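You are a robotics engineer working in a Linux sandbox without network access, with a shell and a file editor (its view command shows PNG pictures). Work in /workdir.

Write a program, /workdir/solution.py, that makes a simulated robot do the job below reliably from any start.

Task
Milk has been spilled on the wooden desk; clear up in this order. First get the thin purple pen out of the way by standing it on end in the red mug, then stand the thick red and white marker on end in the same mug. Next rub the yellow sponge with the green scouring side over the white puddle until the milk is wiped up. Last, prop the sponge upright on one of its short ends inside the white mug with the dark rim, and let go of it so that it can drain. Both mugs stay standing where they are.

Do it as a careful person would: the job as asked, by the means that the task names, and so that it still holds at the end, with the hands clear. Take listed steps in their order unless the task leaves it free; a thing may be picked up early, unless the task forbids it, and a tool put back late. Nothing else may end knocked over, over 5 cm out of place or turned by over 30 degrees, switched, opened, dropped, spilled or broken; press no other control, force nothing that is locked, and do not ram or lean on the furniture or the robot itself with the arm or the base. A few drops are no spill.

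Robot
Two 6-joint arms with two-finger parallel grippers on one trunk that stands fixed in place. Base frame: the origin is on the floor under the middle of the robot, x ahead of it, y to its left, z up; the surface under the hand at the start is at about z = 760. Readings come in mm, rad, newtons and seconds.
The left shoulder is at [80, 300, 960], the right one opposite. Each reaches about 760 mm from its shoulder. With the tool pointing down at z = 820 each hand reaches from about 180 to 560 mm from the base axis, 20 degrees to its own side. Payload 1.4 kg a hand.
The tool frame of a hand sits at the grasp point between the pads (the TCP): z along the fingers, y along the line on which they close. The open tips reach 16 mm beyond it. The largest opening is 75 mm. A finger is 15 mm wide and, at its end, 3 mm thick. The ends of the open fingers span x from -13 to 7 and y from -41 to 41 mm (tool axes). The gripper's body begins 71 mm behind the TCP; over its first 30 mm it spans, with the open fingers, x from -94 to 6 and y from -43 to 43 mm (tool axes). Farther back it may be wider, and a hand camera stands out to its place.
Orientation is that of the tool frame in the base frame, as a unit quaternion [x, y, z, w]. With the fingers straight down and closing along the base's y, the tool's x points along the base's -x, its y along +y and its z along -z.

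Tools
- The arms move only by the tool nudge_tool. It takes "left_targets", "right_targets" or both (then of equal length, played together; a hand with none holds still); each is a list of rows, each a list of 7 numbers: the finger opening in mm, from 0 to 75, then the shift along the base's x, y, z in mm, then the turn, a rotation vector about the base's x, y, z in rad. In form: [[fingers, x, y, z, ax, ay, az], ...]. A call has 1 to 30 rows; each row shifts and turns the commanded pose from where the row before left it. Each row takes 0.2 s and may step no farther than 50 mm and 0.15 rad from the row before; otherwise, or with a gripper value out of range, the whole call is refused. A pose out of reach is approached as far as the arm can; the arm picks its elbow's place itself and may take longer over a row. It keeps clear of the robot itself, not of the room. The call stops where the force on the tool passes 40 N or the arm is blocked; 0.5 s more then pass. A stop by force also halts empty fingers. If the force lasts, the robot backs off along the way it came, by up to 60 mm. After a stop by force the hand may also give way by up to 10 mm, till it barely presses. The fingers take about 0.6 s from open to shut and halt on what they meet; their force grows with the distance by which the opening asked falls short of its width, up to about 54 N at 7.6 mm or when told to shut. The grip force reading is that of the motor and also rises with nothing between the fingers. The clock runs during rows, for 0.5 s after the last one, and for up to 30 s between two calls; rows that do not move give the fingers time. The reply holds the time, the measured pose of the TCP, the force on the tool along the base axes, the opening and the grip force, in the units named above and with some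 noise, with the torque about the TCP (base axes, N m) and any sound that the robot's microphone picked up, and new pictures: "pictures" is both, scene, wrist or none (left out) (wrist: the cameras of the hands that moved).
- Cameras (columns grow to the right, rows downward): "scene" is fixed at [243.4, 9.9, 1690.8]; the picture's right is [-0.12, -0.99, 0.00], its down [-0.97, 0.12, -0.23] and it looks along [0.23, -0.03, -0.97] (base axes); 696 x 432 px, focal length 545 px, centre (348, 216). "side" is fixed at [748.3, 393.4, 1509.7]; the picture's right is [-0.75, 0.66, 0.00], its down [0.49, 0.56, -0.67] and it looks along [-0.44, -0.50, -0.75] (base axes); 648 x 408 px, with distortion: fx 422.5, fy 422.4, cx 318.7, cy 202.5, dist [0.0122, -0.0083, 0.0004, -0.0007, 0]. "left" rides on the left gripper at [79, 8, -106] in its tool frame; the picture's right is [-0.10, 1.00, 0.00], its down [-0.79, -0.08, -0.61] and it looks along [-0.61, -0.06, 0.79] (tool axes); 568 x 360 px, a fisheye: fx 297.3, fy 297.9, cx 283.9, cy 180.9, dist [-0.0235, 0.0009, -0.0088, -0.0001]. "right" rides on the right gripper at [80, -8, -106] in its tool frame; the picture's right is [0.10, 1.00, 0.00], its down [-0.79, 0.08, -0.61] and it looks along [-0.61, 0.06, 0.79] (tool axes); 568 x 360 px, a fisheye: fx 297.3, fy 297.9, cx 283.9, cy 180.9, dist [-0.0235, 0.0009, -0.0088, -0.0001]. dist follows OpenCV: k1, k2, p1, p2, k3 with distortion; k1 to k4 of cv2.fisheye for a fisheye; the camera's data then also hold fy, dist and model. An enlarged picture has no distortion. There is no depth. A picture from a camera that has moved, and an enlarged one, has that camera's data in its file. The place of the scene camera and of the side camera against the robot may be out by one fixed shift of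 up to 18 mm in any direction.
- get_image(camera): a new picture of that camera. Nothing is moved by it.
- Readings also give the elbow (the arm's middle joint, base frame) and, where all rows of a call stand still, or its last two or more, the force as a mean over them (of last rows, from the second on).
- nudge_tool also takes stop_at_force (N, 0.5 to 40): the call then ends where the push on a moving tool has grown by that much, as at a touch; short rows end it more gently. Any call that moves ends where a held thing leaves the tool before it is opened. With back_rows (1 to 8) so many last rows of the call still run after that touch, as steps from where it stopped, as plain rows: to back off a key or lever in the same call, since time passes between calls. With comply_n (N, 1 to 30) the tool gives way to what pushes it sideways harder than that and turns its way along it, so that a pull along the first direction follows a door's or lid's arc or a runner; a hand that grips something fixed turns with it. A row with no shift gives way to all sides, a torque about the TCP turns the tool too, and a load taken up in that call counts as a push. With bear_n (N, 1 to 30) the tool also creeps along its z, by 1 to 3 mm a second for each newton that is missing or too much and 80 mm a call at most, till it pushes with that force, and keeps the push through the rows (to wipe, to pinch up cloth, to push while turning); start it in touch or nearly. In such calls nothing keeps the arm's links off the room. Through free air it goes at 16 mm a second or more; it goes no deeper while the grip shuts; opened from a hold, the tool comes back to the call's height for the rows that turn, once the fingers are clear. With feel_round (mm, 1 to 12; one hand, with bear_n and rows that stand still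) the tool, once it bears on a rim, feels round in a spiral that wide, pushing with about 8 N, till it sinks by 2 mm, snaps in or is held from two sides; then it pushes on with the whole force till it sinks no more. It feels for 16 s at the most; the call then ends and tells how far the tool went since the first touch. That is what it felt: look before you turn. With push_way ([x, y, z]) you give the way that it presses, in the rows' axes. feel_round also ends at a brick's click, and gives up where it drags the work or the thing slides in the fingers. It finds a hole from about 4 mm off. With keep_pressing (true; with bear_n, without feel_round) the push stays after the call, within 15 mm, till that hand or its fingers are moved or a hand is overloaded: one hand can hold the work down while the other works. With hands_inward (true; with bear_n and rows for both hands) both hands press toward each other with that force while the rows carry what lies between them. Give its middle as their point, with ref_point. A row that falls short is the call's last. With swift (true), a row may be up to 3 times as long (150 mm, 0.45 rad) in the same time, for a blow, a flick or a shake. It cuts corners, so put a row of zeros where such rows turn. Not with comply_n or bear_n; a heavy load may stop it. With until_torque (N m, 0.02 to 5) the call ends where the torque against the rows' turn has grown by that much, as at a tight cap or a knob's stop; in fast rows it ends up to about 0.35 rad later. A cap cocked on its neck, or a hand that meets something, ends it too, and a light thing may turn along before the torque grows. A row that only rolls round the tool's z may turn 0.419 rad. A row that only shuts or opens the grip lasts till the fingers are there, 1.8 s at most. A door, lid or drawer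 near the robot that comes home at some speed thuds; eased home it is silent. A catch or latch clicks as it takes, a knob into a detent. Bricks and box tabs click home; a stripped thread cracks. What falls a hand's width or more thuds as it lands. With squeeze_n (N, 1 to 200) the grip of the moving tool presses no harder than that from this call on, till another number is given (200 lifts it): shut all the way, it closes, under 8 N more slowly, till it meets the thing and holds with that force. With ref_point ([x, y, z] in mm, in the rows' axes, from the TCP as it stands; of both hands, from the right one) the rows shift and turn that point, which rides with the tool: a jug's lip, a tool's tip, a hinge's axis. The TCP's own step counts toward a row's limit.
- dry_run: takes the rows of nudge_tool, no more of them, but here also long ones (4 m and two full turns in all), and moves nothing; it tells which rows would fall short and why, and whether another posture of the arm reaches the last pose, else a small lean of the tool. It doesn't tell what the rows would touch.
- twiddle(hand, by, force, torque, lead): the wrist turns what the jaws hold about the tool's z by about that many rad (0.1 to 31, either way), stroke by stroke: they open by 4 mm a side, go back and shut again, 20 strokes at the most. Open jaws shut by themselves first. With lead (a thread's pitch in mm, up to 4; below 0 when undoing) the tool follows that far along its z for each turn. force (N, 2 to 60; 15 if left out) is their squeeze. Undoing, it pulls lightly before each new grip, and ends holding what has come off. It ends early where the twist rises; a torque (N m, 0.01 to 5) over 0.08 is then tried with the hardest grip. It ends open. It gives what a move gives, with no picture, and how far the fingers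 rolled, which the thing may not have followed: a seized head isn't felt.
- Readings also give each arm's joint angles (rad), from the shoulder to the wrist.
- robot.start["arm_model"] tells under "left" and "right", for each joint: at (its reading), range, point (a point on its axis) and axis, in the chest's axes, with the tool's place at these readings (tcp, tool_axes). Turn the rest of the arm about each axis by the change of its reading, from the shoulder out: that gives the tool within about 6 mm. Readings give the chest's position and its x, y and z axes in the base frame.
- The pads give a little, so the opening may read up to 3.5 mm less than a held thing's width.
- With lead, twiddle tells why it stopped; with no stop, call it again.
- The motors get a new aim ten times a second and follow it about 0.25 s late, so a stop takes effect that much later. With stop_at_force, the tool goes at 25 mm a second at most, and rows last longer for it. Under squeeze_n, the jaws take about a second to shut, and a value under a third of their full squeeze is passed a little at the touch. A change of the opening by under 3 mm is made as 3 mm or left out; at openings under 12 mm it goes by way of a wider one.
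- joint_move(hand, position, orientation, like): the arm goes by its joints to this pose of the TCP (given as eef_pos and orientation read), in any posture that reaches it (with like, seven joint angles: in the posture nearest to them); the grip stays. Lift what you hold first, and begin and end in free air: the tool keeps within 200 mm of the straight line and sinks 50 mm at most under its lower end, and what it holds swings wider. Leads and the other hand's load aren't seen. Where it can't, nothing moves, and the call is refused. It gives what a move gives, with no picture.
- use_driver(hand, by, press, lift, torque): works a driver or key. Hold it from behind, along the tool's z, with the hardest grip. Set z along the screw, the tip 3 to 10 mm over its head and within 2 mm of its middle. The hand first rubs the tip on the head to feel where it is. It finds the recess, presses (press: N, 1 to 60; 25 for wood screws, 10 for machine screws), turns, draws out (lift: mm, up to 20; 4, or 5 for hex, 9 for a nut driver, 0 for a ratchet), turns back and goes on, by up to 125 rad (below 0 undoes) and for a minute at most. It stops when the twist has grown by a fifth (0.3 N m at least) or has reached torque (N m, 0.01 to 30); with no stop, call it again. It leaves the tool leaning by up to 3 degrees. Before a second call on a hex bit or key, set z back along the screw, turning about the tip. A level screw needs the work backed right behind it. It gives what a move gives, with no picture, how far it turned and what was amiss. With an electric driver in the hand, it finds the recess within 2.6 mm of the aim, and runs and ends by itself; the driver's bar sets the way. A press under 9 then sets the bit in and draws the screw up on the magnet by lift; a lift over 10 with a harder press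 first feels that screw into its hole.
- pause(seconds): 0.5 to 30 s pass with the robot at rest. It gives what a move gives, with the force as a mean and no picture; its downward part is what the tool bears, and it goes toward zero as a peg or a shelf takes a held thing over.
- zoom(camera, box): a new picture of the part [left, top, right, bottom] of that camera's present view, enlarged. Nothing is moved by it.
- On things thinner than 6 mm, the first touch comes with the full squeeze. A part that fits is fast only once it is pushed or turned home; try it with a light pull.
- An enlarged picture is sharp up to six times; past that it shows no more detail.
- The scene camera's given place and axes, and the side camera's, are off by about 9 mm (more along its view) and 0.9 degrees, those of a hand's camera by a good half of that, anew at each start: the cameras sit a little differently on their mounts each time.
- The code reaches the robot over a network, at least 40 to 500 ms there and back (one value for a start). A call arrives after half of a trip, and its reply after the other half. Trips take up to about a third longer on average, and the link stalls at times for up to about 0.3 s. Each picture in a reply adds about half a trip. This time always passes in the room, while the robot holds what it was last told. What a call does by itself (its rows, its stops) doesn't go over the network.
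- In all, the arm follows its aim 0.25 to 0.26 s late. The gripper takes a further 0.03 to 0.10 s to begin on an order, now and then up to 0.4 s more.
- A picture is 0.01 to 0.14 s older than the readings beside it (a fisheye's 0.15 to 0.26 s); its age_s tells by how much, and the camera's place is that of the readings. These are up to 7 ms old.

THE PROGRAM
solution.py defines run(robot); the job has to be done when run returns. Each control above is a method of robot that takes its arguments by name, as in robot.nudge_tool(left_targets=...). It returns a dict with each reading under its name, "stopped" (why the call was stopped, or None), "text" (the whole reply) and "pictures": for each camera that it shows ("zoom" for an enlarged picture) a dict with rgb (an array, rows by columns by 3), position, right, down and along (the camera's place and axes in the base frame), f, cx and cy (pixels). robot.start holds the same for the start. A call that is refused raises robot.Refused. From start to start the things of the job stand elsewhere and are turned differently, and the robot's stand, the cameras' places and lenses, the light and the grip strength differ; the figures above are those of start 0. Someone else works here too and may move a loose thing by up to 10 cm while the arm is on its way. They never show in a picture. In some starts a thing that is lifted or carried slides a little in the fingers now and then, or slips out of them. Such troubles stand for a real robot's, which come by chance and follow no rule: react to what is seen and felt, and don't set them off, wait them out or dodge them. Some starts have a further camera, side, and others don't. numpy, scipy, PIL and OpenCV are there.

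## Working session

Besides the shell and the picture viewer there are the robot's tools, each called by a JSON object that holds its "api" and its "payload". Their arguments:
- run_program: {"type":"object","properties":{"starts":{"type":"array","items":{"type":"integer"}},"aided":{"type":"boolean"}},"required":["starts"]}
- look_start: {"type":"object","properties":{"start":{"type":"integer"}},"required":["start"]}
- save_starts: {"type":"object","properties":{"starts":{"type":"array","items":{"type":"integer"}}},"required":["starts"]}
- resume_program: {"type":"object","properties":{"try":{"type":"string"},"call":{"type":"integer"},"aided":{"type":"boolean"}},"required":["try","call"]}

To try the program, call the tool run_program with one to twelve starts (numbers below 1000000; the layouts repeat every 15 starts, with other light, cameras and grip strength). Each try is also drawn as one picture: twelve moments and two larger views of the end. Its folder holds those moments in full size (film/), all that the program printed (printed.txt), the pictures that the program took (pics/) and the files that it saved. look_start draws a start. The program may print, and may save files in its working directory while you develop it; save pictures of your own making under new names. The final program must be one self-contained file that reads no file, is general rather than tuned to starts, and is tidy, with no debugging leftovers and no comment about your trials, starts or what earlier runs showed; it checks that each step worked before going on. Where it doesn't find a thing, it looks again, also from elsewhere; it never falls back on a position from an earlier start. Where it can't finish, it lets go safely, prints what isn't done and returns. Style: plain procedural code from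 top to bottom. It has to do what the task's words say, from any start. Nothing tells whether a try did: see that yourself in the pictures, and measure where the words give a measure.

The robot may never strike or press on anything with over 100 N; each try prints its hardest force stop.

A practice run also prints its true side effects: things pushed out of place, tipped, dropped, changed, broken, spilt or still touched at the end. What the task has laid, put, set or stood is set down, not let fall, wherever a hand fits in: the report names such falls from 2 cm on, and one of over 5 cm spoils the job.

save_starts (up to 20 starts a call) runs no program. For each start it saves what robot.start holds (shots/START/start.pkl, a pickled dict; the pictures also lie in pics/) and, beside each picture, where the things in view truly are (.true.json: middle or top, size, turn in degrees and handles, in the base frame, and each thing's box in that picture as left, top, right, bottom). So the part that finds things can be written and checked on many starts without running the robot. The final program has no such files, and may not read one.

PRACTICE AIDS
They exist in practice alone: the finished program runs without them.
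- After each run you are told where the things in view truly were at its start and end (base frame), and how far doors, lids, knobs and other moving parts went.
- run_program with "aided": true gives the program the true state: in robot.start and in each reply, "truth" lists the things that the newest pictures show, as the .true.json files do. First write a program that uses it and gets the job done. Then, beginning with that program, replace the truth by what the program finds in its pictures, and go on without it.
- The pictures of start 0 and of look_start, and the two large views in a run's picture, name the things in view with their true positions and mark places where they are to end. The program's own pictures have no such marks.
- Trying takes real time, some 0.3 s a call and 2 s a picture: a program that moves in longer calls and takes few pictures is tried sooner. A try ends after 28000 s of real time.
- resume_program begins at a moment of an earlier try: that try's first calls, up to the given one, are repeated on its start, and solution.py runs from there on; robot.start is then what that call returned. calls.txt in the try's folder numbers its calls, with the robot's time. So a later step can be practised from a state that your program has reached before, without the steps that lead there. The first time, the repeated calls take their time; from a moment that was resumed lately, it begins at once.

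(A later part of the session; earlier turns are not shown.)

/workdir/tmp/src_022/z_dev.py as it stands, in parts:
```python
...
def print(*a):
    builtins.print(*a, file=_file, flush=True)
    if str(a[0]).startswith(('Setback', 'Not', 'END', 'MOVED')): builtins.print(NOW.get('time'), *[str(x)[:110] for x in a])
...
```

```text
truly, at the start (base frame, mm): pen middle [540.0, -2.0, 765.0], turned -2.0 degrees; mug middle [561.0, 81.0, 807.0], turned 157.0 degrees; marker pen middle [489.0, 246.0, 769.0], turned 92.0 degrees; sponge middle [590.0, -60.0, 776.0]; enamel mug middle [567.0, -226.0, 800.0], turned -155.0 degrees; dust cloth middle [537.0, -396.0, 761.0], its own corners [[433.0, -496.0, 761.0], [631.0, -500.0, 762.0], [635.0, -302.0, 762.0], [441.0, -297.0, 762.0]], 100% lying open; step six button middle [613.0, 316.0, 800.0], slid to -0.0 (shut 0.0, open 3.0); step seven button middle [613.0, 280.0, 800.0], slid to -0.0 (shut 0.0, open 3.0); step five button middle [613.0, 352.0, 800.0], slid to -0.0 (shut 0.0, open 3.0); step eight button middle [613.0, 244.0, 800.0], slid to -0.0 (shut 0.0, open 3.0); step four button middle [613.0, 388.0, 800.0], slid to -0.0 (shut 0.0, open 3.0); step three button middle [613.0, 424.0, 800.0], slid to -0.0 (shut 0.0, open 3.0); step two button middle [613.0, 460.0, 800.0], slid to -0.0 (shut 0.0, open 3.0); tap tempo button middle [669.0, 370.0, 808.0], slid to -0.0 (shut 0.0, open 3.0); step one button middle [613.0, 496.0, 800.0], slid to -0.0 (shut 0.0, open 3.0); pattern clear button middle [669.0, 420.0, 808.0], slid to -0.0 (shut 0.0, open 3.0)
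truly, at the end (base frame, mm): pen middle [572.0, 82.0, 823.0], turned -16.0 degrees; mug middle [561.0, 81.0, 807.0], turned 157.0 degrees; marker pen middle [560.0, 68.0, 833.0], turned 148.0 degrees; sponge middle [578.0, -217.0, 811.0]; enamel mug middle [565.0, -226.0, 800.0], turned -152.0 degrees; dust cloth middle [537.0, -396.0, 761.0], its own corners [[433.0, -496.0, 761.0], [631.0, -500.0, 762.0], [635.0, -302.0, 762.0], [441.0, -297.0, 762.0]], 100% lying open; step five button middle [613.0, 352.0, 800.0], slid to -0.0 (shut 0.0, open 3.0); step six button middle [613.0, 316.0, 800.0], slid to -0.0 (shut 0.0, open 3.0); step four button middle [613.0, 388.0, 800.0], slid to -0.0 (shut 0.0, open 3.0); step seven button middle [613.0, 280.0, 800.0], slid to -0.0 (shut 0.0, open 3.0); step three button middle [613.0, 424.0, 800.0], slid to -0.0 (shut 0.0, open 3.0); step eight button middle [613.0, 244.0, 800.0], slid to -0.0 (shut 0.0, open 3.0); step two button middle [613.0, 460.0, 800.0], slid to -0.0 (shut 0.0, open 3.0); step one button middle [613.0, 496.0, 800.0], slid to -0.0 (shut 0.0, open 3.0); tap tempo button middle [669.0, 370.0, 808.0], slid to -0.0 (shut 0.0, open 3.0); pattern clear button middle [669.0, 420.0, 808.0], slid to -0.0 (shut 0.0, open 3.0)
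truly, parts that move: step six button slides from 0 (shut) to 3 (open) mm: -0 at the start, -0 to -0 on the way, -0 at the end; step seven button slides from 0 (shut) to 3 (open) mm: -0 at the start, -0 to -0 on the way, -0 at the end; step five button slides from 0 (shut) to 3 (open) mm: -0 at the start, -0 to -0 on the way, -0 at the end; step eight button slides from 0 (shut) to 3 (open) mm: -0 at the start, -0 to -0 on the way, -0 at the end; step four button slides from 0 (shut) to 3 (open) mm: -0 at the start, -0 to -0 on the way, -0 at the end; step three button slides from 0 (shut) to 3 (open) mm: -0 at the start, -0 to -0 on the way, -0 at the end; step two button slides from 0 (shut) to 3 (open) mm: -0 at the start, -0 to -0 on the way, -0 at the end; tap tempo button slides from 0 (shut) to 3 (open) mm: -0 at the start, -0 to -0 on the way, -0 at the end

start 104: the program ran to its end; ended at 259 s after 191 calls; force stops 0; side effects: none; picture: runs/022_start104/film.png
truly, at the start (base frame, mm): pen middle [479.0, 7.0, 765.0], turned -6.0 degrees; mug middle [548.0, 70.0, 807.0], turned 0.0 degrees; marker pen middle [395.0, 136.0, 769.0], turned 153.0 degrees; sponge middle [540.0, -76.0, 776.0]; enamel mug middle [526.0, -262.0, 800.0], turned -15.0 degrees; step five button middle [563.0, 302.0, 800.0], slid to -0.0 (shut 0.0, open 3.0); step four button middle [563.0, 338.0, 800.0], slid to -0.0 (shut 0.0, open 3.0); step six button middle [563.0, 266.0, 800.0], slid to -0.0 (shut 0.0, open 3.0); step three button middle [563.0, 374.0, 800.0], slid to -0.0 (shut 0.0, open 3.0); step seven button middle [563.0, 230.0, 800.0], slid to -0.0 (shut 0.0, open 3.0); dust cloth middle [487.0, -446.0, 761.0], its own corners [[383.0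, -546.0, 761.0], [581.0, -550.0, 762.0], [585.0, -352.0, 762.0], [391.0, -347.0, 762.0]], 100% lying open; step two button middle [563.0, 410.0, 800.0], slid to -0.0 (shut 0.0, open 3.0); step eight button middle [563.0, 194.0, 800.0], slid to -0.0 (shut 0.0, open 3.0); step one button middle [563.0, 446.0, 800.0], slid to -0.0 (shut 0.0, open 3.0); tap tempo button middle [619.0, 320.0, 808.0], slid to -0.0 (shut 0.0, open 3.0); pattern clear button middle [619.0, 370.0, 808.0], slid to -0.0 (shut 0.0, open 3.0)
truly, at the end (base frame, mm): pen middle [511.0, 113.0, 828.0], turned -62.0 degrees; mug middle [542.0, 100.0, 807.0], turned 1.0 degrees; marker pen middle [515.0, 96.0, 829.0], turned 161.0 degrees; sponge middle [511.0, -256.0, 811.0]; enamel mug middle [525.0, -261.0, 800.0], turned -14.0 degrees; dust cloth middle [487.0, -446.0, 761.0], its own corners [[383.0, -546.0, 761.0], [581.0, -550.0, 762.0], [585.0, -352.0, 762.0], [391.0, -347.0, 762.0]], 100% lying open; step four button middle [563.0, 338.0, 800.0], slid to -0.0 (shut 0.0, open 3.0); step three button middle [563.0, 374.0, 800.0], slid to -0.0 (shut 0.0, open 3.0); step five button middle [563.0, 302.0, 800.0], slid to -0.0 (shut 0.0, open 3.0); step two button middle [563.0, 410.0, 800.0], slid to -0.0 (shut 0.0, open 3.0); step six button middle [563.0, 266.0, 800.0], slid to -0.0 (shut 0.0, open 3.0); step one button middle [563.0, 446.0, 800.0], slid to -0.0 (shut 0.0, open 3.0); step seven button middle [563.0, 230.0, 800.0], slid to -0.0 (shut 0.0, open 3.0); step eight button middle [563.0, 194.0, 800.0], slid to -0.0 (shut 0.0, open 3.0); pattern clear button middle [619.0, 370.0, 808.0], slid to -0.0 (shut 0.0, open 3.0); tap tempo button middle [619.0, 320.0, 808.0], slid to -0.0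 (shut 0.0, open 3.0)
truly, parts that move: step five button slides from 0 (shut) to 3 (open) mm: -0 at the start, -0 to -0 on the way, -0 at the end; step four button slides from 0 (shut) to 3 (open) mm: -0 at the start, -0 to -0 on the way, -0 at the end; step six button slides from 0 (shut) to 3 (open) mm: -0 at the start, -0 to -0 on the way, -0 at the end; step three button slides from 0 (shut) to 3 (open) mm: -0 at the start, -0 to -0 on the way, -0 at the end; step seven button slides from 0 (shut) to 3 (open) mm: -0 at the start, -0 to -0 on the way, -0 at the end; step two button slides from 0 (shut) to 3 (open) mm: -0 at the start, -0 to -0 on the way, -0 at the end; step eight button slides from 0 (shut) to 3 (open) mm: -0 at the start, -0 to -0 on the way, -0 at the end; step one button slides from 0 (shut) to 3 (open) mm: -0 at the start, -0 to -0 on the way, -0 at the end

start 105: the program ran to its end; ended at 295 s after 244 calls; force stops 1, the hardest at 40 N; side effects: none; picture: runs/022_start105/film.png
truly, at the start (base frame, mm): pen middle [545.0, 30.0, 765.0], turned 0.0 degrees; mug middle [579.0, 118.0, 807.0], turned 12.0 degrees; marker pen middle [448.0, 143.0, 769.0], turned -116.0 degrees; sponge middle [603.0, -89.0, 776.0]; enamel mug middle [529.0, -210.0, 800.0], turned 41.0 degrees; dust cloth middle [537.0, -396.0, 761.0], its own corners [[433.0, -496.0, 761.0], [631.0, -500.0, 762.0], [635.0, -302.0, 762.0], [441.0, -297.0, 762.0]], 100% lying open; step six button middle [613.0, 316.0, 800.0], slid to -0.0 (shut 0.0, open 3.0); step seven button middle [613.0, 280.0, 800.0], slid to -0.0 (shut 0.0, open 3.0); step five button middle [613.0, 352.0, 800.0], slid to -0.0 (shut 0.0, open 3.0); step eight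 button middle [613.0, 244.0, 800.0], slid to -0.0 (shut 0.0, open 3.0); step four button middle [613.0, 388.0, 800.0], slid to -0.0 (shut 0.0, open 3.0); step three button middle [613.0, 424.0, 800.0], slid to -0.0 (shut 0.0, open 3.0); step two button middle [613.0, 460.0, 800.0], slid to -0.0 (shut 0.0, open 3.0); tap tempo button middle [669.0, 370.0, 808.0], slid to -0.0 (shut 0.0, open 3.0); step one button middle [613.0, 496.0, 800.0], slid to -0.0 (shut 0.0, open 3.0); pattern clear button middle [669.0, 420.0, 808.0], slid to -0.0 (shut 0.0, open 3.0)
truly, at the end (base frame, mm): pen middle [542.0, 109.0, 829.0], turned 8.0 degrees; mug middle [579.0, 118.0, 807.0], turned 12.0 degrees; marker pen middle [553.0, 126.0, 830.0], turned 161.0 degrees; sponge middle [520.0, -220.0, 811.0]; enamel mug middle [530.0, -211.0, 800.0], turned 41.0 degrees; dust cloth middle [537.0, -396.0, 761.0], its own corners [[433.0, -496.0, 761.0], [631.0, -500.0, 762.0], [635.0, -302.0, 762.0], [441.0, -297.0, 762.0]], 100% lying open; step five button middle [613.0, 352.0, 800.0], slid to -0.0 (shut 0.0, open 3.0); step six button middle [613.0, 316.0, 800.0], slid to -0.0 (shut 0.0, open 3.0); step four button middle [613.0, 388.0, 800.0], slid to -0.0 (shut 0.0, open 3.0); step seven button middle [613.0, 280.0, 800.0], slid to -0.0 (shut 0.0, open 3.0); step three button middle [613.0, 424.0, 800.0], slid to -0.0 (shut 0.0, open 3.0); step eight button middle [613.0, 244.0, 800.0], slid to -0.0 (shut 0.0, open 3.0); step two button middle [613.0, 460.0, 800.0], slid to -0.0 (shut 0.0, open 3.0); step one button middle [613.0, 496.0, 800.0], slid to -0.0 (shut 0.0, open 3.0); tap tempo button middle [669.0, 370.0, 808.0], slid to -0.0 (shut 0.0, open 3.0); pattern clear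 button middle [669.0, 420.0, 808.0], slid to -0.0 (shut 0.0, open 3.0)
truly, parts that move: step six button slides from 0 (shut) to 3 (open) mm: -0 at the start, -0 to -0 on the way, -0 at the end; step seven button slides from 0 (shut) to 3 (open) mm: -0 at the start, -0 to -0 on the way, -0 at the end; step five button slides from 0 (shut) to 3 (open) mm: -0 at the start, -0 to -0 on the way, -0 at the end; step eight button slides from 0 (shut) to 3 (open) mm: -0 at the start, -0 to -0 on the way, -0 at the end; step four button slides from 0 (shut) to 3 (open) mm: -0 at the start, -0 to -0 on the way, -0 at the end; step three button slides from 0 (shut) to 3 (open) mm: -0 at the start, -0 to -0 on the way, -0 at the end; step two button slides from 0 (shut) to 3 (open) mm: -0 at the start, -0 to -0 on the way, -0 at the end; tap tempo button slides from 0 (shut) to 3 (open) mm: -0 at the start, -0 to -0 on the way, -0 at the end
Setback: the right hand was stopped: stopped in row 9 (right hand): the force on the tool passed its limit at 40 N (the readings are from after the stop); the commanded pose is now the measured one

start 106: the program ran to its end; ended at 264 s after 211 calls; force stops 0; side effects: none; picture: runs/022_start106/film.png
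truly, at the start (base frame, mm): pen middle [508.0, -63.0, 765.0], turned 1.0 degrees; mug middle [548.0, 20.0, 807.0], turned 0.0 degrees; marker pen middle [421.0, 157.0, 769.0], turned -86.0 degrees; sponge middle [556.0, -150.0, 776.0]; enamel mug middle [525.0, -308.0, 800.0], turned 70.0 degrees; step four button middle [563.0, 288.0, 800.0], slid to -0.0 (shut 0.0, open 3.0); step three button middle [563.0, 324.0, 800.0], slid to -0.0 (shut 0.0, open 3.0); step five button middle [563.0, 252.0, 800.0], slid to -0.0 (shut 0.0, open 3.0); step two button middle [563.0, 360.0, 800.0], slid to -0.0 (shut 0.0, open 3.0); step six button middle [563.0, 216.0, 800.0], slid to -0.0 (shut 0.0, open 3.0); step one button middle [563.0, 396.0, 800.0], slid to -0.0 (shut 0.0, open 3.0); step seven button middle [563.0, 180.0, 800.0], slid to -0.0 (shut 0.0, open 3.0); pattern clear button middle [619.0, 320.0, 808.0], slid to -0.0 (shut 0.0, open 3.0); tap tempo button middle [619.0, 270.0, 808.0], slid to -0.0 (shut 0.0, open 3.0); step eight button middle [563.0, 144.0, 800.0], slid to -0.0 (shut 0.0, open 3.0); dust cloth middle [487.0, -496.0, 761.0], its own corners [[383.0, -596.0, 761.0], [581.0, -600.0, 762.0], [585.0, -402.0, 762.0], [391.0, -397.0, 762.0]], 100% lying open
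truly, at the end (base frame, mm): pen middle [512.0, 24.0, 828.0], turned -9.0 degrees; mug middle [548.0, 20.0, 807.0], turned 0.0 degrees; marker pen middle [531.0, 5.0, 831.0], turned -128.0 degrees; sponge middle [521.0, -325.0, 811.0]; enamel mug middle [524.0, -307.0, 800.0], turned 71.0 degrees; dust cloth middle [487.0, -496.0, 761.0], its own corners [[383.0, -596.0, 761.0], [581.0, -600.0, 762.0], [585.0, -402.0, 762.0], [391.0, -397.0, 762.0]], 100% lying open; step two button middle [563.0, 360.0, 800.0], slid to -0.0 (shut 0.0, open 3.0); step three button middle [563.0, 324.0, 800.0], slid to -0.0 (shut 0.0, open 3.0); step one button middle [563.0, 396.0, 800.0], slid to -0.0 (shut 0.0, open 3.0); step four button middle [563.0, 288.0, 800.0], slid to -0.0 (shut 0.0, open 3.0); step five button middle [563.0, 252.0, 800.0], slid to -0.0 (shut 0.0, open 3.0); step six button middle [563.0, 216.0, 800.0], slid to -0.0 (shut 0.0, open 3.0); step seven button middle [563.0, 180.0, 800.0], slid to -0.0 (shut 0.0, open 3.0); master fader middle [526.0, 580.0, 817.0], slid to -0.0 (shut 0.0, open 110.0); pattern clear button middle [619.0, 320.0, 808.0], slid to -0.0 (shut 0.0, open 3.0); drum machine start button middle [619.0, 385.0, 808.0], slid to -0.0 (shut 0.0, open 3.0)
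truly, parts that move: step four button slides from 0 (shut) to 3 (open) mm: -0 at the start, -0 to -0 on the way, -0 at the end; step three button slides from 0 (shut) to 3 (open) mm: -0 at the start, -0 to -0 on the way, -0 at the end; step five button slides from 0 (shut) to 3 (open) mm: -0 at the start, -0 to -0 on the way, -0 at the end; step two button slides from 0 (shut) to 3 (open) mm: -0 at the start, -0 to -0 on the way, -0 at the end; step six button slides from 0 (shut) to 3 (open) mm: -0 at the start, -0 to -0 on the way, -0 at the end; step one button slides from 0 (shut) to 3 (open) mm: -0 at the start, -0 to -0 on the way, -0 at the end; step seven button slides from 0 (shut) to 3 (open) mm: -0 at the start, -0 to -0 on the way, -0 at the end; pattern clear button slides from 0 (shut) to 3 (open) mm: -0 at the start, -0 to -0 on the way, -0 at the end

start 107: the program ran to its end; ended at 252 s after 189 calls; force stops 0; side effects: none; picture: runs/022_start107/film.png
truly, at the start (base frame, mm): pen middle [514.0, -83.0, 765.0], turned -170.0 degrees; mug middle [542.0, -1.0, 807.0], turned 172.0 degrees; marker pen middle [442.0, 145.0, 769.0], turned 4.0 degrees; sponge middle [554.0, -196.0, 776.0]; enamel mug middle [528.0, -323.0, 800.0], turned 14.0 degrees; step four button middle [563.0, 288.0, 800.0], slid to -0.0 (shut 0.0, open 3.0); step three button middle [563.0, 324.0, 800.0], slid to -0.0 (shut 0.0, open 3.0); step five button middle [563.0, 252.0, 800.0], slid to -0.0 (shut 0.0, open 3.0); step two button middle [563.0, 360.0, 800.0], slid to -0.0 (shut 0.0, open 3.0); step six button middle [563.0, 216.0, 800.0], slid to -0.0 (shut 0.0, open 3.0); step one button middle [563.0, 396.0, 800.0], slid to -0.0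 (shut 0.0, open 3.0); step seven button middle [563.0, 180.0, 800.0], slid to -0.0 (shut 0.0, open 3.0); pattern clear button middle [619.0, 320.0, 808.0], slid to -0.0 (shut 0.0, open 3.0); tap tempo button middle [619.0, 270.0, 808.0], slid to -0.0 (shut 0.0, open 3.0); step eight button middle [563.0, 144.0, 800.0], slid to -0.0 (shut 0.0, open 3.0); dust cloth middle [487.0, -496.0, 761.0], its own corners [[383.0, -596.0, 761.0], [581.0, -600.0, 762.0], [585.0, -402.0, 762.0], [391.0, -397.0, 762.0]], 100% lying open
truly, at the end (base frame, mm): pen middle [548.0, -22.0, 829.0], turned -130.0 degrees; mug middle [542.0, -1.0, 807.0], turned 172.0 degrees; marker pen middle [555.0, 11.0, 831.0], turned -37.0 degrees; sponge middle [512.0, -328.0, 811.0]; enamel mug middle [527.0, -324.0, 800.0], turned 13.0 degrees; step two button middle [563.0, 360.0, 800.0], slid to -0.0 (shut 0.0, open 3.0); step three button middle [563.0, 324.0, 800.0], slid to -0.0 (shut 0.0, open 3.0); dust cloth middle [487.0, -496.0, 761.0], its own corners [[383.0, -596.0, 761.0], [581.0, -600.0, 762.0], [585.0, -402.0, 762.0], [391.0, -397.0, 762.0]], 100% lying open; step one button middle [563.0, 396.0, 800.0], slid to -0.0 (shut 0.0, open 3.0); step four button middle [563.0, 288.0, 800.0], slid to -0.0 (shut 0.0, open 3.0); step five button middle [563.0, 252.0, 800.0], slid to -0.0 (shut 0.0, open 3.0); step six button middle [563.0, 216.0, 800.0], slid to -0.0 (shut 0.0, open 3.0); step seven button middle [563.0, 180.0, 800.0], slid to -0.0 (shut 0.0, open 3.0); master fader middle [526.0, 580.0, 817.0], slid to -0.0 (shut 0.0, open 110.0); pattern clear button middle [619.0, 320.0, 808.0], slid to -0.0 (shut 0.0, open 3.0); drum machine start button middle [619.0, 385.0, 808.0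], slid to -0.0 (shut 0.0, open 3.0)
truly, parts that move: step four button slides from 0 (shut) to 3 (open) mm: -0 at the start, -0 to -0 on the way, -0 at the end; step three button slides from 0 (shut) to 3 (open) mm: -0 at the start, -0 to -0 on the way, -0 at the end; step five button slides from 0 (shut) to 3 (open) mm: -0 at the start, -0 to -0 on the way, -0 at the end; step two button slides from 0 (shut) to 3 (open) mm: -0 at the start, -0 to -0 on the way, -0 at the end; step six button slides from 0 (shut) to 3 (open) mm: -0 at the start, -0 to -0 on the way, -0 at the end; step one button slides from 0 (shut) to 3 (open) mm: -0 at the start, -0 to -0 on the way, -0 at the end; step seven button slides from 0 (shut) to 3 (open) mm: -0 at the start, -0 to -0 on the way, -0 at the end; pattern clear button slides from 0 (shut) to 3 (open) mm: -0 at the start, -0 to -0 on the way, -0 at the end

start 108: the program ran to its end; ended at 298 s after 208 calls; force stops 0; side effects: none; picture: runs/022_start108/film.png
truly, at the start (base frame, mm): pen middle [476.0, 31.0, 765.0], turned 16.0 degrees; mug middle [548.0, 120.0, 807.0], turned 0.0 degrees; marker pen middle [408.0, 232.0, 769.0], turned 35.0 degrees; sponge middle [540.0, -60.0, 776.0]; enamel mug middle [498.0, -202.0, 800.0], turned 120.0 degrees; dust cloth middle [487.0, -396.0, 761.0], its own corners [[383.0, -496.0, 761.0], [581.0, -500.0, 762.0], [585.0, -302.0, 762.0], [391.0, -297.0, 762.0]], 100% lying open; step six button middle [563.0, 316.0, 800.0], slid to -0.0 (shut 0.0, open 3.0); step seven button middle [563.0, 280.0, 800.0], slid to -0.0 (shut 0.0, open 3.0); step five button middle [563.0, 352.0, 800.0], slid to -0.0 (shut 0.0, open 3.0); step eight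 button middle [563.0, 244.0, 800.0], slid to -0.0 (shut 0.0, open 3.0); step four button middle [563.0, 388.0, 800.0], slid to -0.0 (shut 0.0, open 3.0); step three button middle [563.0, 424.0, 800.0], slid to -0.0 (shut 0.0, open 3.0); step two button middle [563.0, 460.0, 800.0], slid to -0.0 (shut 0.0, open 3.0); tap tempo button middle [619.0, 370.0, 808.0], slid to -0.0 (shut 0.0, open 3.0); pattern clear button middle [619.0, 420.0, 808.0], slid to -0.0 (shut 0.0, open 3.0); drum machine middle [625.0, 370.0, 790.0], turned -90.0 degrees
truly, at the end (base frame, mm): pen middle [511.0, 113.0, 829.0], turned 13.0 degrees; mug middle [548.0, 120.0, 807.0], turned 0.0 degrees; marker pen middle [539.0, 135.0, 834.0], turned 71.0 degrees; sponge middle [505.0, -213.0, 811.0]; enamel mug middle [497.0, -202.0, 800.0], turned 121.0 degrees; dust cloth middle [487.0, -396.0, 761.0], its own corners [[383.0, -496.0, 761.0], [581.0, -500.0, 762.0], [585.0, -302.0, 762.0], [391.0, -297.0, 762.0]], 100% lying open; step five button middle [563.0, 352.0, 800.0], slid to -0.0 (shut 0.0, open 3.0); step six button middle [563.0, 316.0, 800.0], slid to -0.0 (shut 0.0, open 3.0); step four button middle [563.0, 388.0, 800.0], slid to -0.0 (shut 0.0, open 3.0); step seven button middle [563.0, 280.0, 800.0], slid to -0.0 (shut 0.0, open 3.0); step three button middle [563.0, 424.0, 800.0], slid to -0.0 (shut 0.0, open 3.0); step eight button middle [563.0, 244.0, 800.0], slid to -0.0 (shut 0.0, open 3.0); step two button middle [563.0, 460.0, 800.0], slid to -0.0 (shut 0.0, open 3.0); step one button middle [563.0, 496.0, 800.0], slid to -0.0 (shut 0.0, open 3.0); tap tempo button middle [619.0, 370.0, 808.0], slid to -0.0 (shut 0.0, open 3.0); pattern clear button middle [619.0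, 420.0, 808.0], slid to -0.0 (shut 0.0, open 3.0)
truly, parts that move: step six button slides from 0 (shut) to 3 (open) mm: -0 at the start, -0 to -0 on the way, -0 at the end; step seven button slides from 0 (shut) to 3 (open) mm: -0 at the start, -0 to -0 on the way, -0 at the end; step five button slides from 0 (shut) to 3 (open) mm: -0 at the start, -0 to -0 on the way, -0 at the end; step eight button slides from 0 (shut) to 3 (open) mm: -0 at the start, -0 to -0 on the way, -0 at the end; step four button slides from 0 (shut) to 3 (open) mm: -0 at the start, -0 to -0 on the way, -0 at the end; step three button slides from 0 (shut) to 3 (open) mm: -0 at the start, -0 to -0 on the way, -0 at the end; step two button slides from 0 (shut) to 3 (open) mm: -0 at the start, -0 to -0 on the way, -0 at the end; tap tempo button slides from 0 (shut) to 3 (open) mm: -0 at the start, -0 to -0 on the way, -0 at the end
Setback: the marker is unseen

start 109: the program ran to its end; ended at 269 s after 218 calls; force stops 0; side effects: none; picture: runs/022_start109/film.png
truly, at the start (base frame, mm): pen middle [487.0, -46.0, 765.0], turned 122.0 degrees; mug middle [598.0, 20.0, 807.0], turned 0.0 degrees; marker pen middle [460.0, 179.0, 769.0], turned -29.0 degrees; sponge middle [595.0, -174.0, 776.0]; enamel mug middle [530.0, -301.0, 800.0], turned 27.0 degrees; step four button middle [613.0, 288.0, 800.0], slid to -0.0 (shut 0.0, open 3.0); step three button middle [613.0, 324.0, 800.0], slid to -0.0 (shut 0.0, open 3.0); step five button middle [613.0, 252.0, 800.0], slid to -0.0 (shut 0.0, open 3.0); step two button middle [613.0, 360.0, 800.0], slid to -0.0 (shut 0.0, open 3.0); step six button middle [613.0, 216.0, 800.0], slid to -0.0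 (shut 0.0, open 3.0); step one button middle [613.0, 396.0, 800.0], slid to -0.0 (shut 0.0, open 3.0); step seven button middle [613.0, 180.0, 800.0], slid to -0.0 (shut 0.0, open 3.0); dust cloth middle [537.0, -496.0, 761.0], its own corners [[433.0, -596.0, 761.0], [631.0, -600.0, 762.0], [635.0, -402.0, 762.0], [441.0, -397.0, 762.0]], 100% lying open; step eight button middle [613.0, 144.0, 800.0], slid to -0.0 (shut 0.0, open 3.0); pattern clear button middle [669.0, 320.0, 808.0], slid to -0.0 (shut 0.0, open 3.0); tap tempo button middle [669.0, 270.0, 808.0], slid to -0.0 (shut 0.0, open 3.0)
truly, at the end (base frame, mm): pen middle [559.0, 17.0, 828.0], turned 166.0 degrees; mug middle [598.0, 20.0, 807.0], turned 0.0 degrees; marker pen middle [573.0, 33.0, 831.0], turned -29.0 degrees; sponge middle [516.0, -308.0, 811.0]; enamel mug middle [530.0, -301.0, 800.0], turned 27.0 degrees; dust cloth middle [537.0, -496.0, 761.0], its own corners [[433.0, -596.0, 761.0], [631.0, -600.0, 762.0], [635.0, -402.0, 762.0], [441.0, -397.0, 762.0]], 100% lying open; step two button middle [613.0, 360.0, 800.0], slid to -0.0 (shut 0.0, open 3.0); step three button middle [613.0, 324.0, 800.0], slid to -0.0 (shut 0.0, open 3.0); step one button middle [613.0, 396.0, 800.0], slid to -0.0 (shut 0.0, open 3.0); step four button middle [613.0, 288.0, 800.0], slid to -0.0 (shut 0.0, open 3.0); step five button middle [613.0, 252.0, 800.0], slid to -0.0 (shut 0.0, open 3.0); step six button middle [613.0, 216.0, 800.0], slid to -0.0 (shut 0.0, open 3.0); master fader middle [576.0, 580.0, 817.0], slid to -0.0 (shut 0.0, open 110.0); step seven button middle [613.0, 180.0, 800.0], slid to -0.0 (shut 0.0, open 3.0); pattern clear button middle [669.0, 320.0, 808.0], slid to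 -0.0 (shut 0.0, open 3.0); drum machine start button middle [669.0, 385.0, 808.0], slid to -0.0 (shut 0.0, open 3.0)
truly, parts that move: step four button slides from 0 (shut) to 3 (open) mm: -0 at the start, -0 to -0 on the way, -0 at the end; step three button slides from 0 (shut) to 3 (open) mm: -0 at the start, -0 to -0 on the way, -0 at the end; step five button slides from 0 (shut) to 3 (open) mm: -0 at the start, -0 to -0 on the way, -0 at the end; step two button slides from 0 (shut) to 3 (open) mm: -0 at the start, -0 to -0 on the way, -0 at the end; step six button slides from 0 (shut) to 3 (open) mm: -0 at the start, -0 to -0 on the way, -0 at the end; step one button slides from 0 (shut) to 3 (open) mm: -0 at the start, -0 to -0 on the way, -0 at the end; step seven button slides from 0 (shut) to 3 (open) mm: -0 at the start, -0 to -0 on the way, -0 at the end; step eight button slides from 0 (shut) to 3 (open) mm: -0 at the start, -0 to -0 on the way, -0 at the end

start 110: the program ran to its end; ended at 277 s after 197 calls; force stops 0; side effects: none; picture: runs/022_start110/film.png
truly, at the start (base frame, mm): pen middle [453.0, 19.0, 765.0], turned -11.0 degrees; mug middle [514.0, 128.0, 807.0], turned -59.0 degrees; marker pen middle [402.0, 225.0, 769.0], turned 81.0 degrees; sponge middle [531.0, -55.0, 776.0]; enamel mug middle [464.0, -195.0, 800.0], turned 157.0 degrees; dust cloth middle [487.0, -396.0, 761.0], its own corners [[383.0, -496.0, 761.0], [581.0, -500.0, 762.0], [585.0, -302.0, 762.0], [391.0, -297.0, 762.0]], 100% lying open; step six button middle [563.0, 316.0, 800.0], slid to -0.0 (shut 0.0, open 3.0); step seven button middle [563.0, 280.0, 800.0], slid to -0.0 (shut 0.0, open 3.0); step five button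 middle [563.0, 352.0, 800.0], slid to -0.0 (shut 0.0, open 3.0); step eight button middle [563.0, 244.0, 800.0], slid to -0.0 (shut 0.0, open 3.0); step four button middle [563.0, 388.0, 800.0], slid to -0.0 (shut 0.0, open 3.0); step three button middle [563.0, 424.0, 800.0], slid to -0.0 (shut 0.0, open 3.0); tap tempo button middle [619.0, 370.0, 808.0], slid to -0.0 (shut 0.0, open 3.0); step two button middle [563.0, 460.0, 800.0], slid to -0.0 (shut 0.0, open 3.0); pattern clear button middle [619.0, 420.0, 808.0], slid to -0.0 (shut 0.0, open 3.0); drum machine middle [625.0, 370.0, 790.0], turned -90.0 degrees
truly, at the end (base frame, mm): pen middle [485.0, 135.0, 830.0], turned 7.0 degrees; mug middle [514.0, 128.0, 807.0], turned -59.0 degrees; marker pen middle [513.0, 150.0, 834.0], turned -90.0 degrees; sponge middle [478.0, -201.0, 811.0]; enamel mug middle [464.0, -195.0, 800.0], turned 157.0 degrees; dust cloth middle [487.0, -396.0, 761.0], its own corners [[383.0, -496.0, 761.0], [581.0, -500.0, 762.0], [585.0, -302.0, 762.0], [391.0, -297.0, 762.0]], 100% lying open; step five button middle [563.0, 352.0, 800.0], slid to -0.0 (shut 0.0, open 3.0); step six button middle [563.0, 316.0, 800.0], slid to -0.0 (shut 0.0, open 3.0); step four button middle [563.0, 388.0, 800.0], slid to -0.0 (shut 0.0, open 3.0); step seven button middle [563.0, 280.0, 800.0], slid to -0.0 (shut 0.0, open 3.0); step three button middle [563.0, 424.0, 800.0], slid to -0.0 (shut 0.0, open 3.0); step eight button middle [563.0, 244.0, 800.0], slid to -0.0 (shut 0.0, open 3.0); step two button middle [563.0, 460.0, 800.0], slid to -0.0 (shut 0.0, open 3.0); step one button middle [563.0, 496.0, 800.0], slid to -0.0 (shut 0.0, open 3.0); tap tempo button middle [619.0, 370.0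, 808.0], slid to -0.0 (shut 0.0, open 3.0); pattern clear button middle [619.0, 420.0, 808.0], slid to -0.0 (shut 0.0, open 3.0)
truly, parts that move: step six button slides from 0 (shut) to 3 (open) mm: -0 at the start, -0 to -0 on the way, -0 at the end; step seven button slides from 0 (shut) to 3 (open) mm: -0 at the start, -0 to -0 on the way, -0 at the end; step five button slides from 0 (shut) to 3 (open) mm: -0 at the start, -0 to -0 on the way, -0 at the end; step eight button slides from 0 (shut) to 3 (open) mm: -0 at the start, -0 to -0 on the way, -0 at the end; step four button slides from 0 (shut) to 3 (open) mm: -0 at the start, -0 to -0 on the way, -0 at the end; step three button slides from 0 (shut) to 3 (open) mm: -0 at the start, -0 to -0 on the way, -0 at the end; tap tempo button slides from 0 (shut) to 3 (open) mm: -0 at the start, -0 to -0 on the way, -0 at the end; step two button slides from 0 (shut) to 3 (open) mm: -0 at the start, -0 to -0 on the way, -0 at the end

start 111: the program ran to its end; ended at 246 s after 201 calls; force stops 0; side effects: none; picture: runs/022_start111/film.png
truly, at the start (base frame, mm): pen middle [501.0, -16.0, 765.0], turned 15.0 degrees; mug middle [548.0, 70.0, 807.0], turned 0.0 degrees; marker pen middle [430.0, 227.0, 769.0], turned 129.0 degrees; sponge middle [548.0, -128.0, 776.0]; enamel mug middle [518.0, -270.0, 800.0], turned -153.0 degrees; step five button middle [563.0, 302.0, 800.0], slid to -0.0 (shut 0.0, open 3.0); step six button middle [563.0, 266.0, 800.0], slid to -0.0 (shut 0.0, open 3.0); step four button middle [563.0, 338.0, 800.0], slid to -0.0 (shut 0.0, open 3.0); step seven button middle [563.0, 230.0, 800.0], slid to -0.0 (shut 0.0, open 3.0); step three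 button middle [563.0, 374.0, 800.0], slid to -0.0 (shut 0.0, open 3.0); dust cloth middle [487.0, -446.0, 761.0], its own corners [[383.0, -546.0, 761.0], [581.0, -550.0, 762.0], [585.0, -352.0, 762.0], [391.0, -347.0, 762.0]], 100% lying open; step eight button middle [563.0, 194.0, 800.0], slid to -0.0 (shut 0.0, open 3.0); step two button middle [563.0, 410.0, 800.0], slid to -0.0 (shut 0.0, open 3.0); step one button middle [563.0, 446.0, 800.0], slid to -0.0 (shut 0.0, open 3.0); tap tempo button middle [619.0, 320.0, 808.0], slid to -0.0 (shut 0.0, open 3.0); pattern clear button middle [619.0, 370.0, 808.0], slid to -0.0 (shut 0.0, open 3.0)
truly, at the end (base frame, mm): pen middle [511.0, 66.0, 829.0], turned 14.0 degrees; mug middle [547.0, 69.0, 807.0], turned -2.0 degrees; marker pen middle [526.0, 86.0, 834.0], turned -64.0 degrees; sponge middle [533.0, -264.0, 811.0]; enamel mug middle [518.0, -270.0, 800.0], turned -153.0 degrees; dust cloth middle [487.0, -446.0, 761.0], its own corners [[383.0, -546.0, 761.0], [581.0, -550.0, 762.0], [585.0, -352.0, 762.0], [391.0, -347.0, 762.0]], 100% lying open; step four button middle [563.0, 338.0, 800.0], slid to -0.0 (shut 0.0, open 3.0); step three button middle [563.0, 374.0, 800.0], slid to -0.0 (shut 0.0, open 3.0); step five button middle [563.0, 302.0, 800.0], slid to -0.0 (shut 0.0, open 3.0); step two button middle [563.0, 410.0, 800.0], slid to -0.0 (shut 0.0, open 3.0); step six button middle [563.0, 266.0, 800.0], slid to -0.0 (shut 0.0, open 3.0); step one button middle [563.0, 446.0, 800.0], slid to -0.0 (shut 0.0, open 3.0); step seven button middle [563.0, 230.0, 800.0], slid to -0.0 (shut 0.0, open 3.0); step eight button middle [563.0, 194.0, 800.0], slid to -0.0 (shut 0.0, open 3.0); pattern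 clear button middle [619.0, 370.0, 808.0], slid to -0.0 (shut 0.0, open 3.0); tap tempo button middle [619.0, 320.0, 808.0], slid to -0.0 (shut 0.0, open 3.0)
truly, parts that move: step five button slides from 0 (shut) to 3 (open) mm: -0 at the start, -0 to -0 on the way, -0 at the end; step six button slides from 0 (shut) to 3 (open) mm: -0 at the start, -0 to -0 on the way, -0 at the end; step four button slides from 0 (shut) to 3 (open) mm: -0 at the start, -0 to -0 on the way, -0 at the end; step seven button slides from 0 (shut) to 3 (open) mm: -0 at the start, -0 to -0 on the way, -0 at the end; step three button slides from 0 (shut) to 3 (open) mm: -0 at the start, -0 to -0 on the way, -0 at the end; step eight button slides from 0 (shut) to 3 (open) mm: -0 at the start, -0 to -0 on the way, -0 at the end; step two button slides from 0 (shut) to 3 (open) mm: -0 at the start, -0 to -0 on the way, -0 at the end; step one button slides from 0 (shut) to 3 (open) mm: -0 at the start, -0 to -0 on the way, -0 at the end
Setback: the marker is moved
```

```bash
cd /workdir; md5sum solution.py; ls runs | tail -15; ls runs/022_start100 runs/022_start100/film; ls runs/022_start100/pics | head -80
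```

```text
c4dad6e8b2d1e8a1ab45269fda11bfee  solution.py
021_start62
021_start63
021_start64
022_start100
022_start101
022_start102
022_start103
022_start104
022_start105
022_start106
022_start107
022_start108
022_start109
022_start110
022_start111
runs/022_start100:
calls.txt
film
film.png
pics
printed.txt
solution.py

runs/022_start100/film:
00_0s.png
01_18s.png
02_36s.png
03_55s.png
04_76s.png
05_92s.png
06_103s.png
07_125s.png
08_150s.png
09_180s.png
10_217s.png
11_259s.png
000_left.json
000_left.png
000_right.json
000_right.png
000_scene.json
000_scene.png
000_side.json
000_side.png
003_left.json
003_left.png
004_right.json
004_right.png
005_zoom.json
005_zoom.png
006_zoom.json
006_zoom.png
008_zoom.json
008_zoom.png
010_left.json
010_left.png
011_left.json
011_left.png
012_zoom.json
012_zoom.png
016_left.json
016_left.png
018_left.json
018_left.png
028_left.json
028_left.png
031_left.json
031_left.png
032_left.json
032_left.png
033_zoom.json
033_zoom.png
035_left.json
035_left.png
038_left.json
038_left.png
042_left.json
042_left.png
049_left.json
049_left.png
052_left.json
052_left.png
055_left.json
055_left.png
058_zoom.json
058_zoom.png
059_zoom.json
059_zoom.png
060_zoom.json
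060_zoom.png
063_left.json
063_left.png
064_left.json
064_left.png
065_zoom.json
065_zoom.png
068_left.json
068_left.png
071_left.json
071_left.png
081_left.json
081_left.png
084_left.json
084_left.png
085_left.json
085_left.png
086_zoom.json
086_zoom.png
088_left.json
088_left.png
091_left.json
091_left.png
095_left.json
095_left.png
104_left.json
104_left.png
```

```bash
cd /workdir; for s in 100 101 102 103 104 105 106 107 108 109 110 111; do echo "== $s"; cat runs/022_start$s/printed.txt | head -20; done
```

```text
== 100
== 101
== 102
== 103
== 104
== 105
Setback: the right hand was stopped: stopped in row 9 (right hand): the force on the tool passed its limit at 40 N (the readings are from after the stop); the commanded pose is now the measured one
== 106
== 107
== 108
Setback: the marker is unseen
== 109
== 110
== 111
Setback: the marker is moved
```

View /workdir/runs/022_start104/film.png

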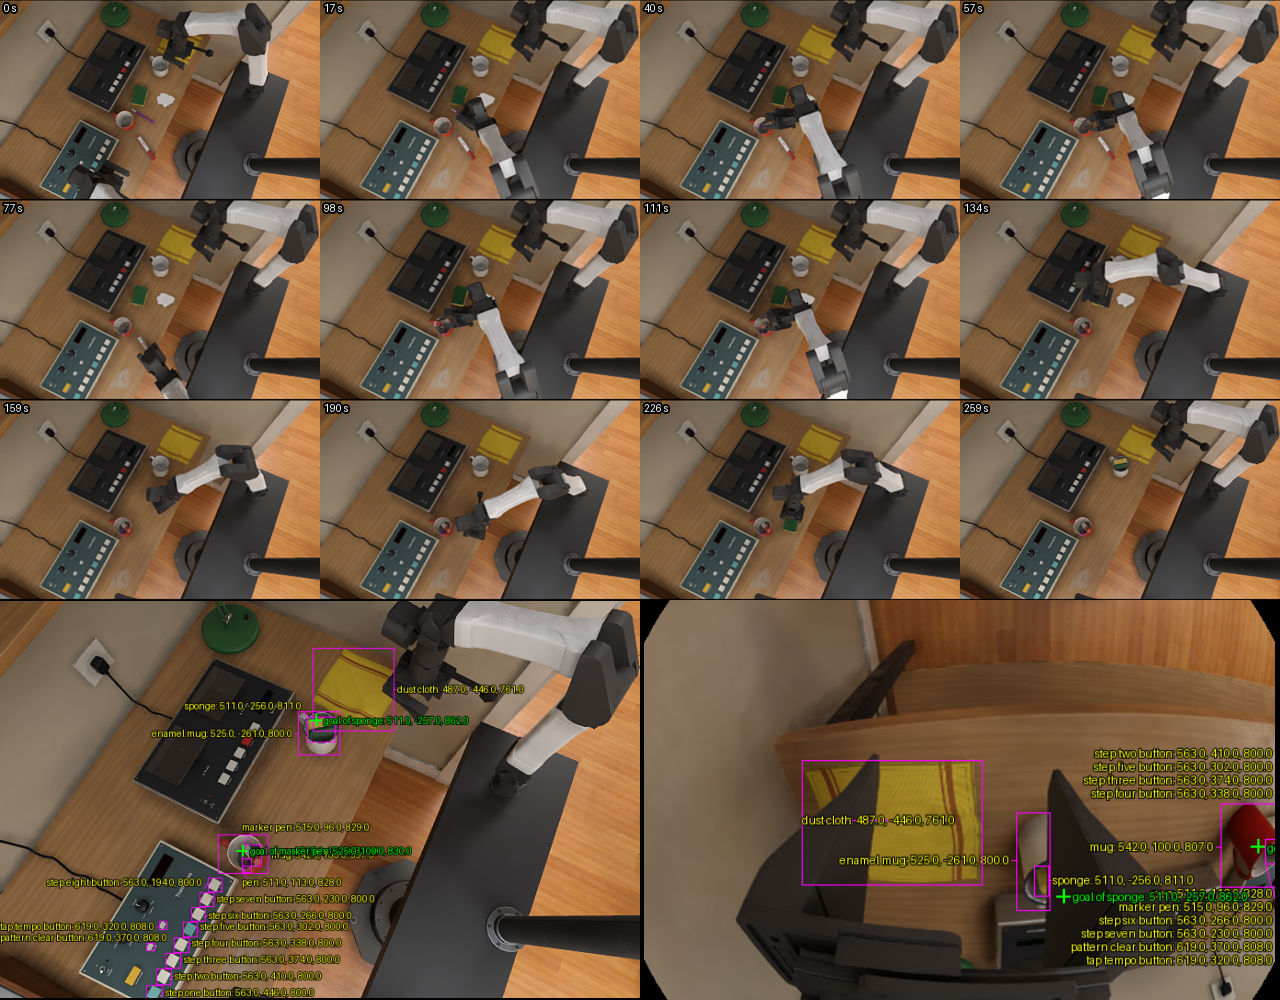

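View /workdir/runs/022_start105/film.png

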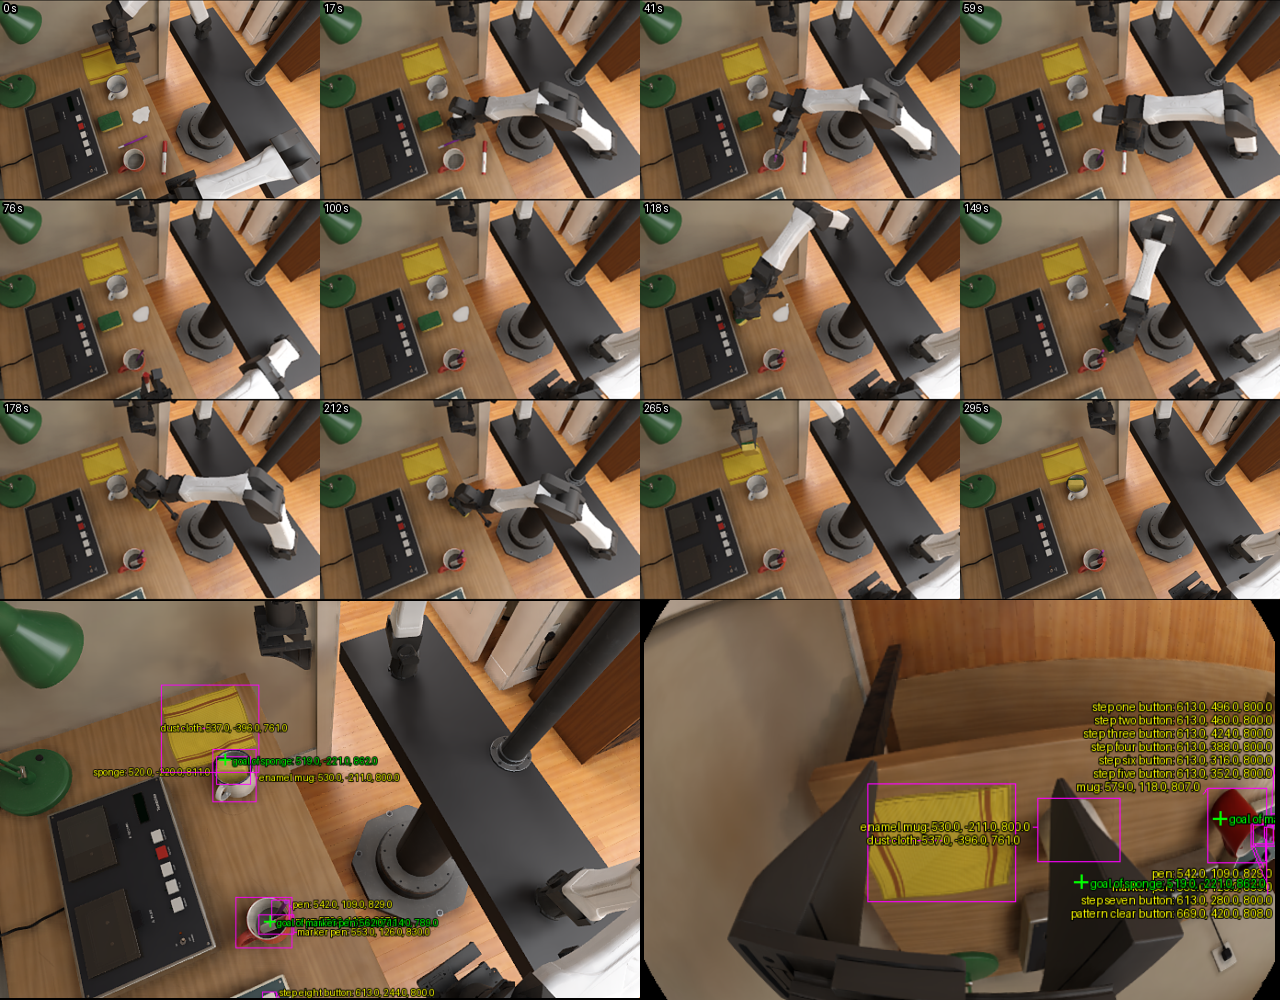

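```bash
cd /workdir; cat runs/022_start104/calls.txt | head -30; ls runs/022_start104/film runs/022_start104/pics | grep -v json | head -40
python3 - <<'E'
from PIL import Image
import glob
fs=sorted(glob.glob('runs/022_start104/film/*.png'))
ims=[Image.open(f) for f in fs[:4]]
print(ims[0].size)
W,H=ims[0].size
out=Image.new('RGB',(1280,1000))
for i,im in enumerate(ims):
    c=im.crop((int(W*0.25),int(H*0.35),int(W*0.65),int(H*0.85))).resize((640,500),Image.LANCZOS)
    out.paste(c,((i%2)*640,(i//2)*500))
out.save('tmp/m104.png')
out=Image.new('RGB',(4*480,3*300))
for i,s in enumerate(range(100,112)):
    f=sorted(glob.glob(f'runs/022_start{s}/film/*.png'))[-1]
    out.paste(Image.open(f).resize((480,300),Image.LANCZOS),((i%4)*480,(i//4)*300))
out.save('tmp/ends022.png')
E
```

```text
1 1.7 s nudge_tool
2 3.4 s nudge_tool
3 3.6 s get_image
4 4.0 s get_image
5 4.3 s zoom
6 6.7 s zoom
7 7.1 s zoom
8 10.7 s nudge_tool
9 10.8 s get_image
10 11.4 s get_image
11 11.8 s zoom
12 13.7 s nudge_tool
13 15.2 s nudge_tool
14 15.5 s get_image
15 17.3 s nudge_tool
16 17.5 s get_image
17 19.2 s nudge_tool
18 20.7 s nudge_tool
19 22.2 s nudge_tool
20 23.7 s nudge_tool
21 24.9 s nudge_tool
22 26.8 s nudge_tool
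23 28.5 s nudge_tool
24 28.7 s get_image
25 33.9 s nudge_tool
26 34.2 s get_image
27 34.6 s get_image
28 35.0 s zoom
29 38.1 s nudge_tool
30 38.3 s get_image
runs/022_start104/film:
00_0s.png
01_17s.png
02_40s.png
03_57s.png
04_77s.png
05_98s.png
06_111s.png
07_134s.png
08_159s.png
09_190s.png
10_226s.png
11_259s.png

runs/022_start104/pics:
000_left.png
000_right.png
000_scene.png
000_side.png
003_left.png
004_right.png
005_zoom.png
006_zoom.png
008_zoom.png
010_left.png
011_left.png
012_zoom.png
016_left.png
019_left.png
028_left.png
031_left.png
032_left.png
033_zoom.png
035_left.png
038_left.png
040_left.png
045_left.png
052_left.png
054_left.png
058_left.png
(640, 400)
```

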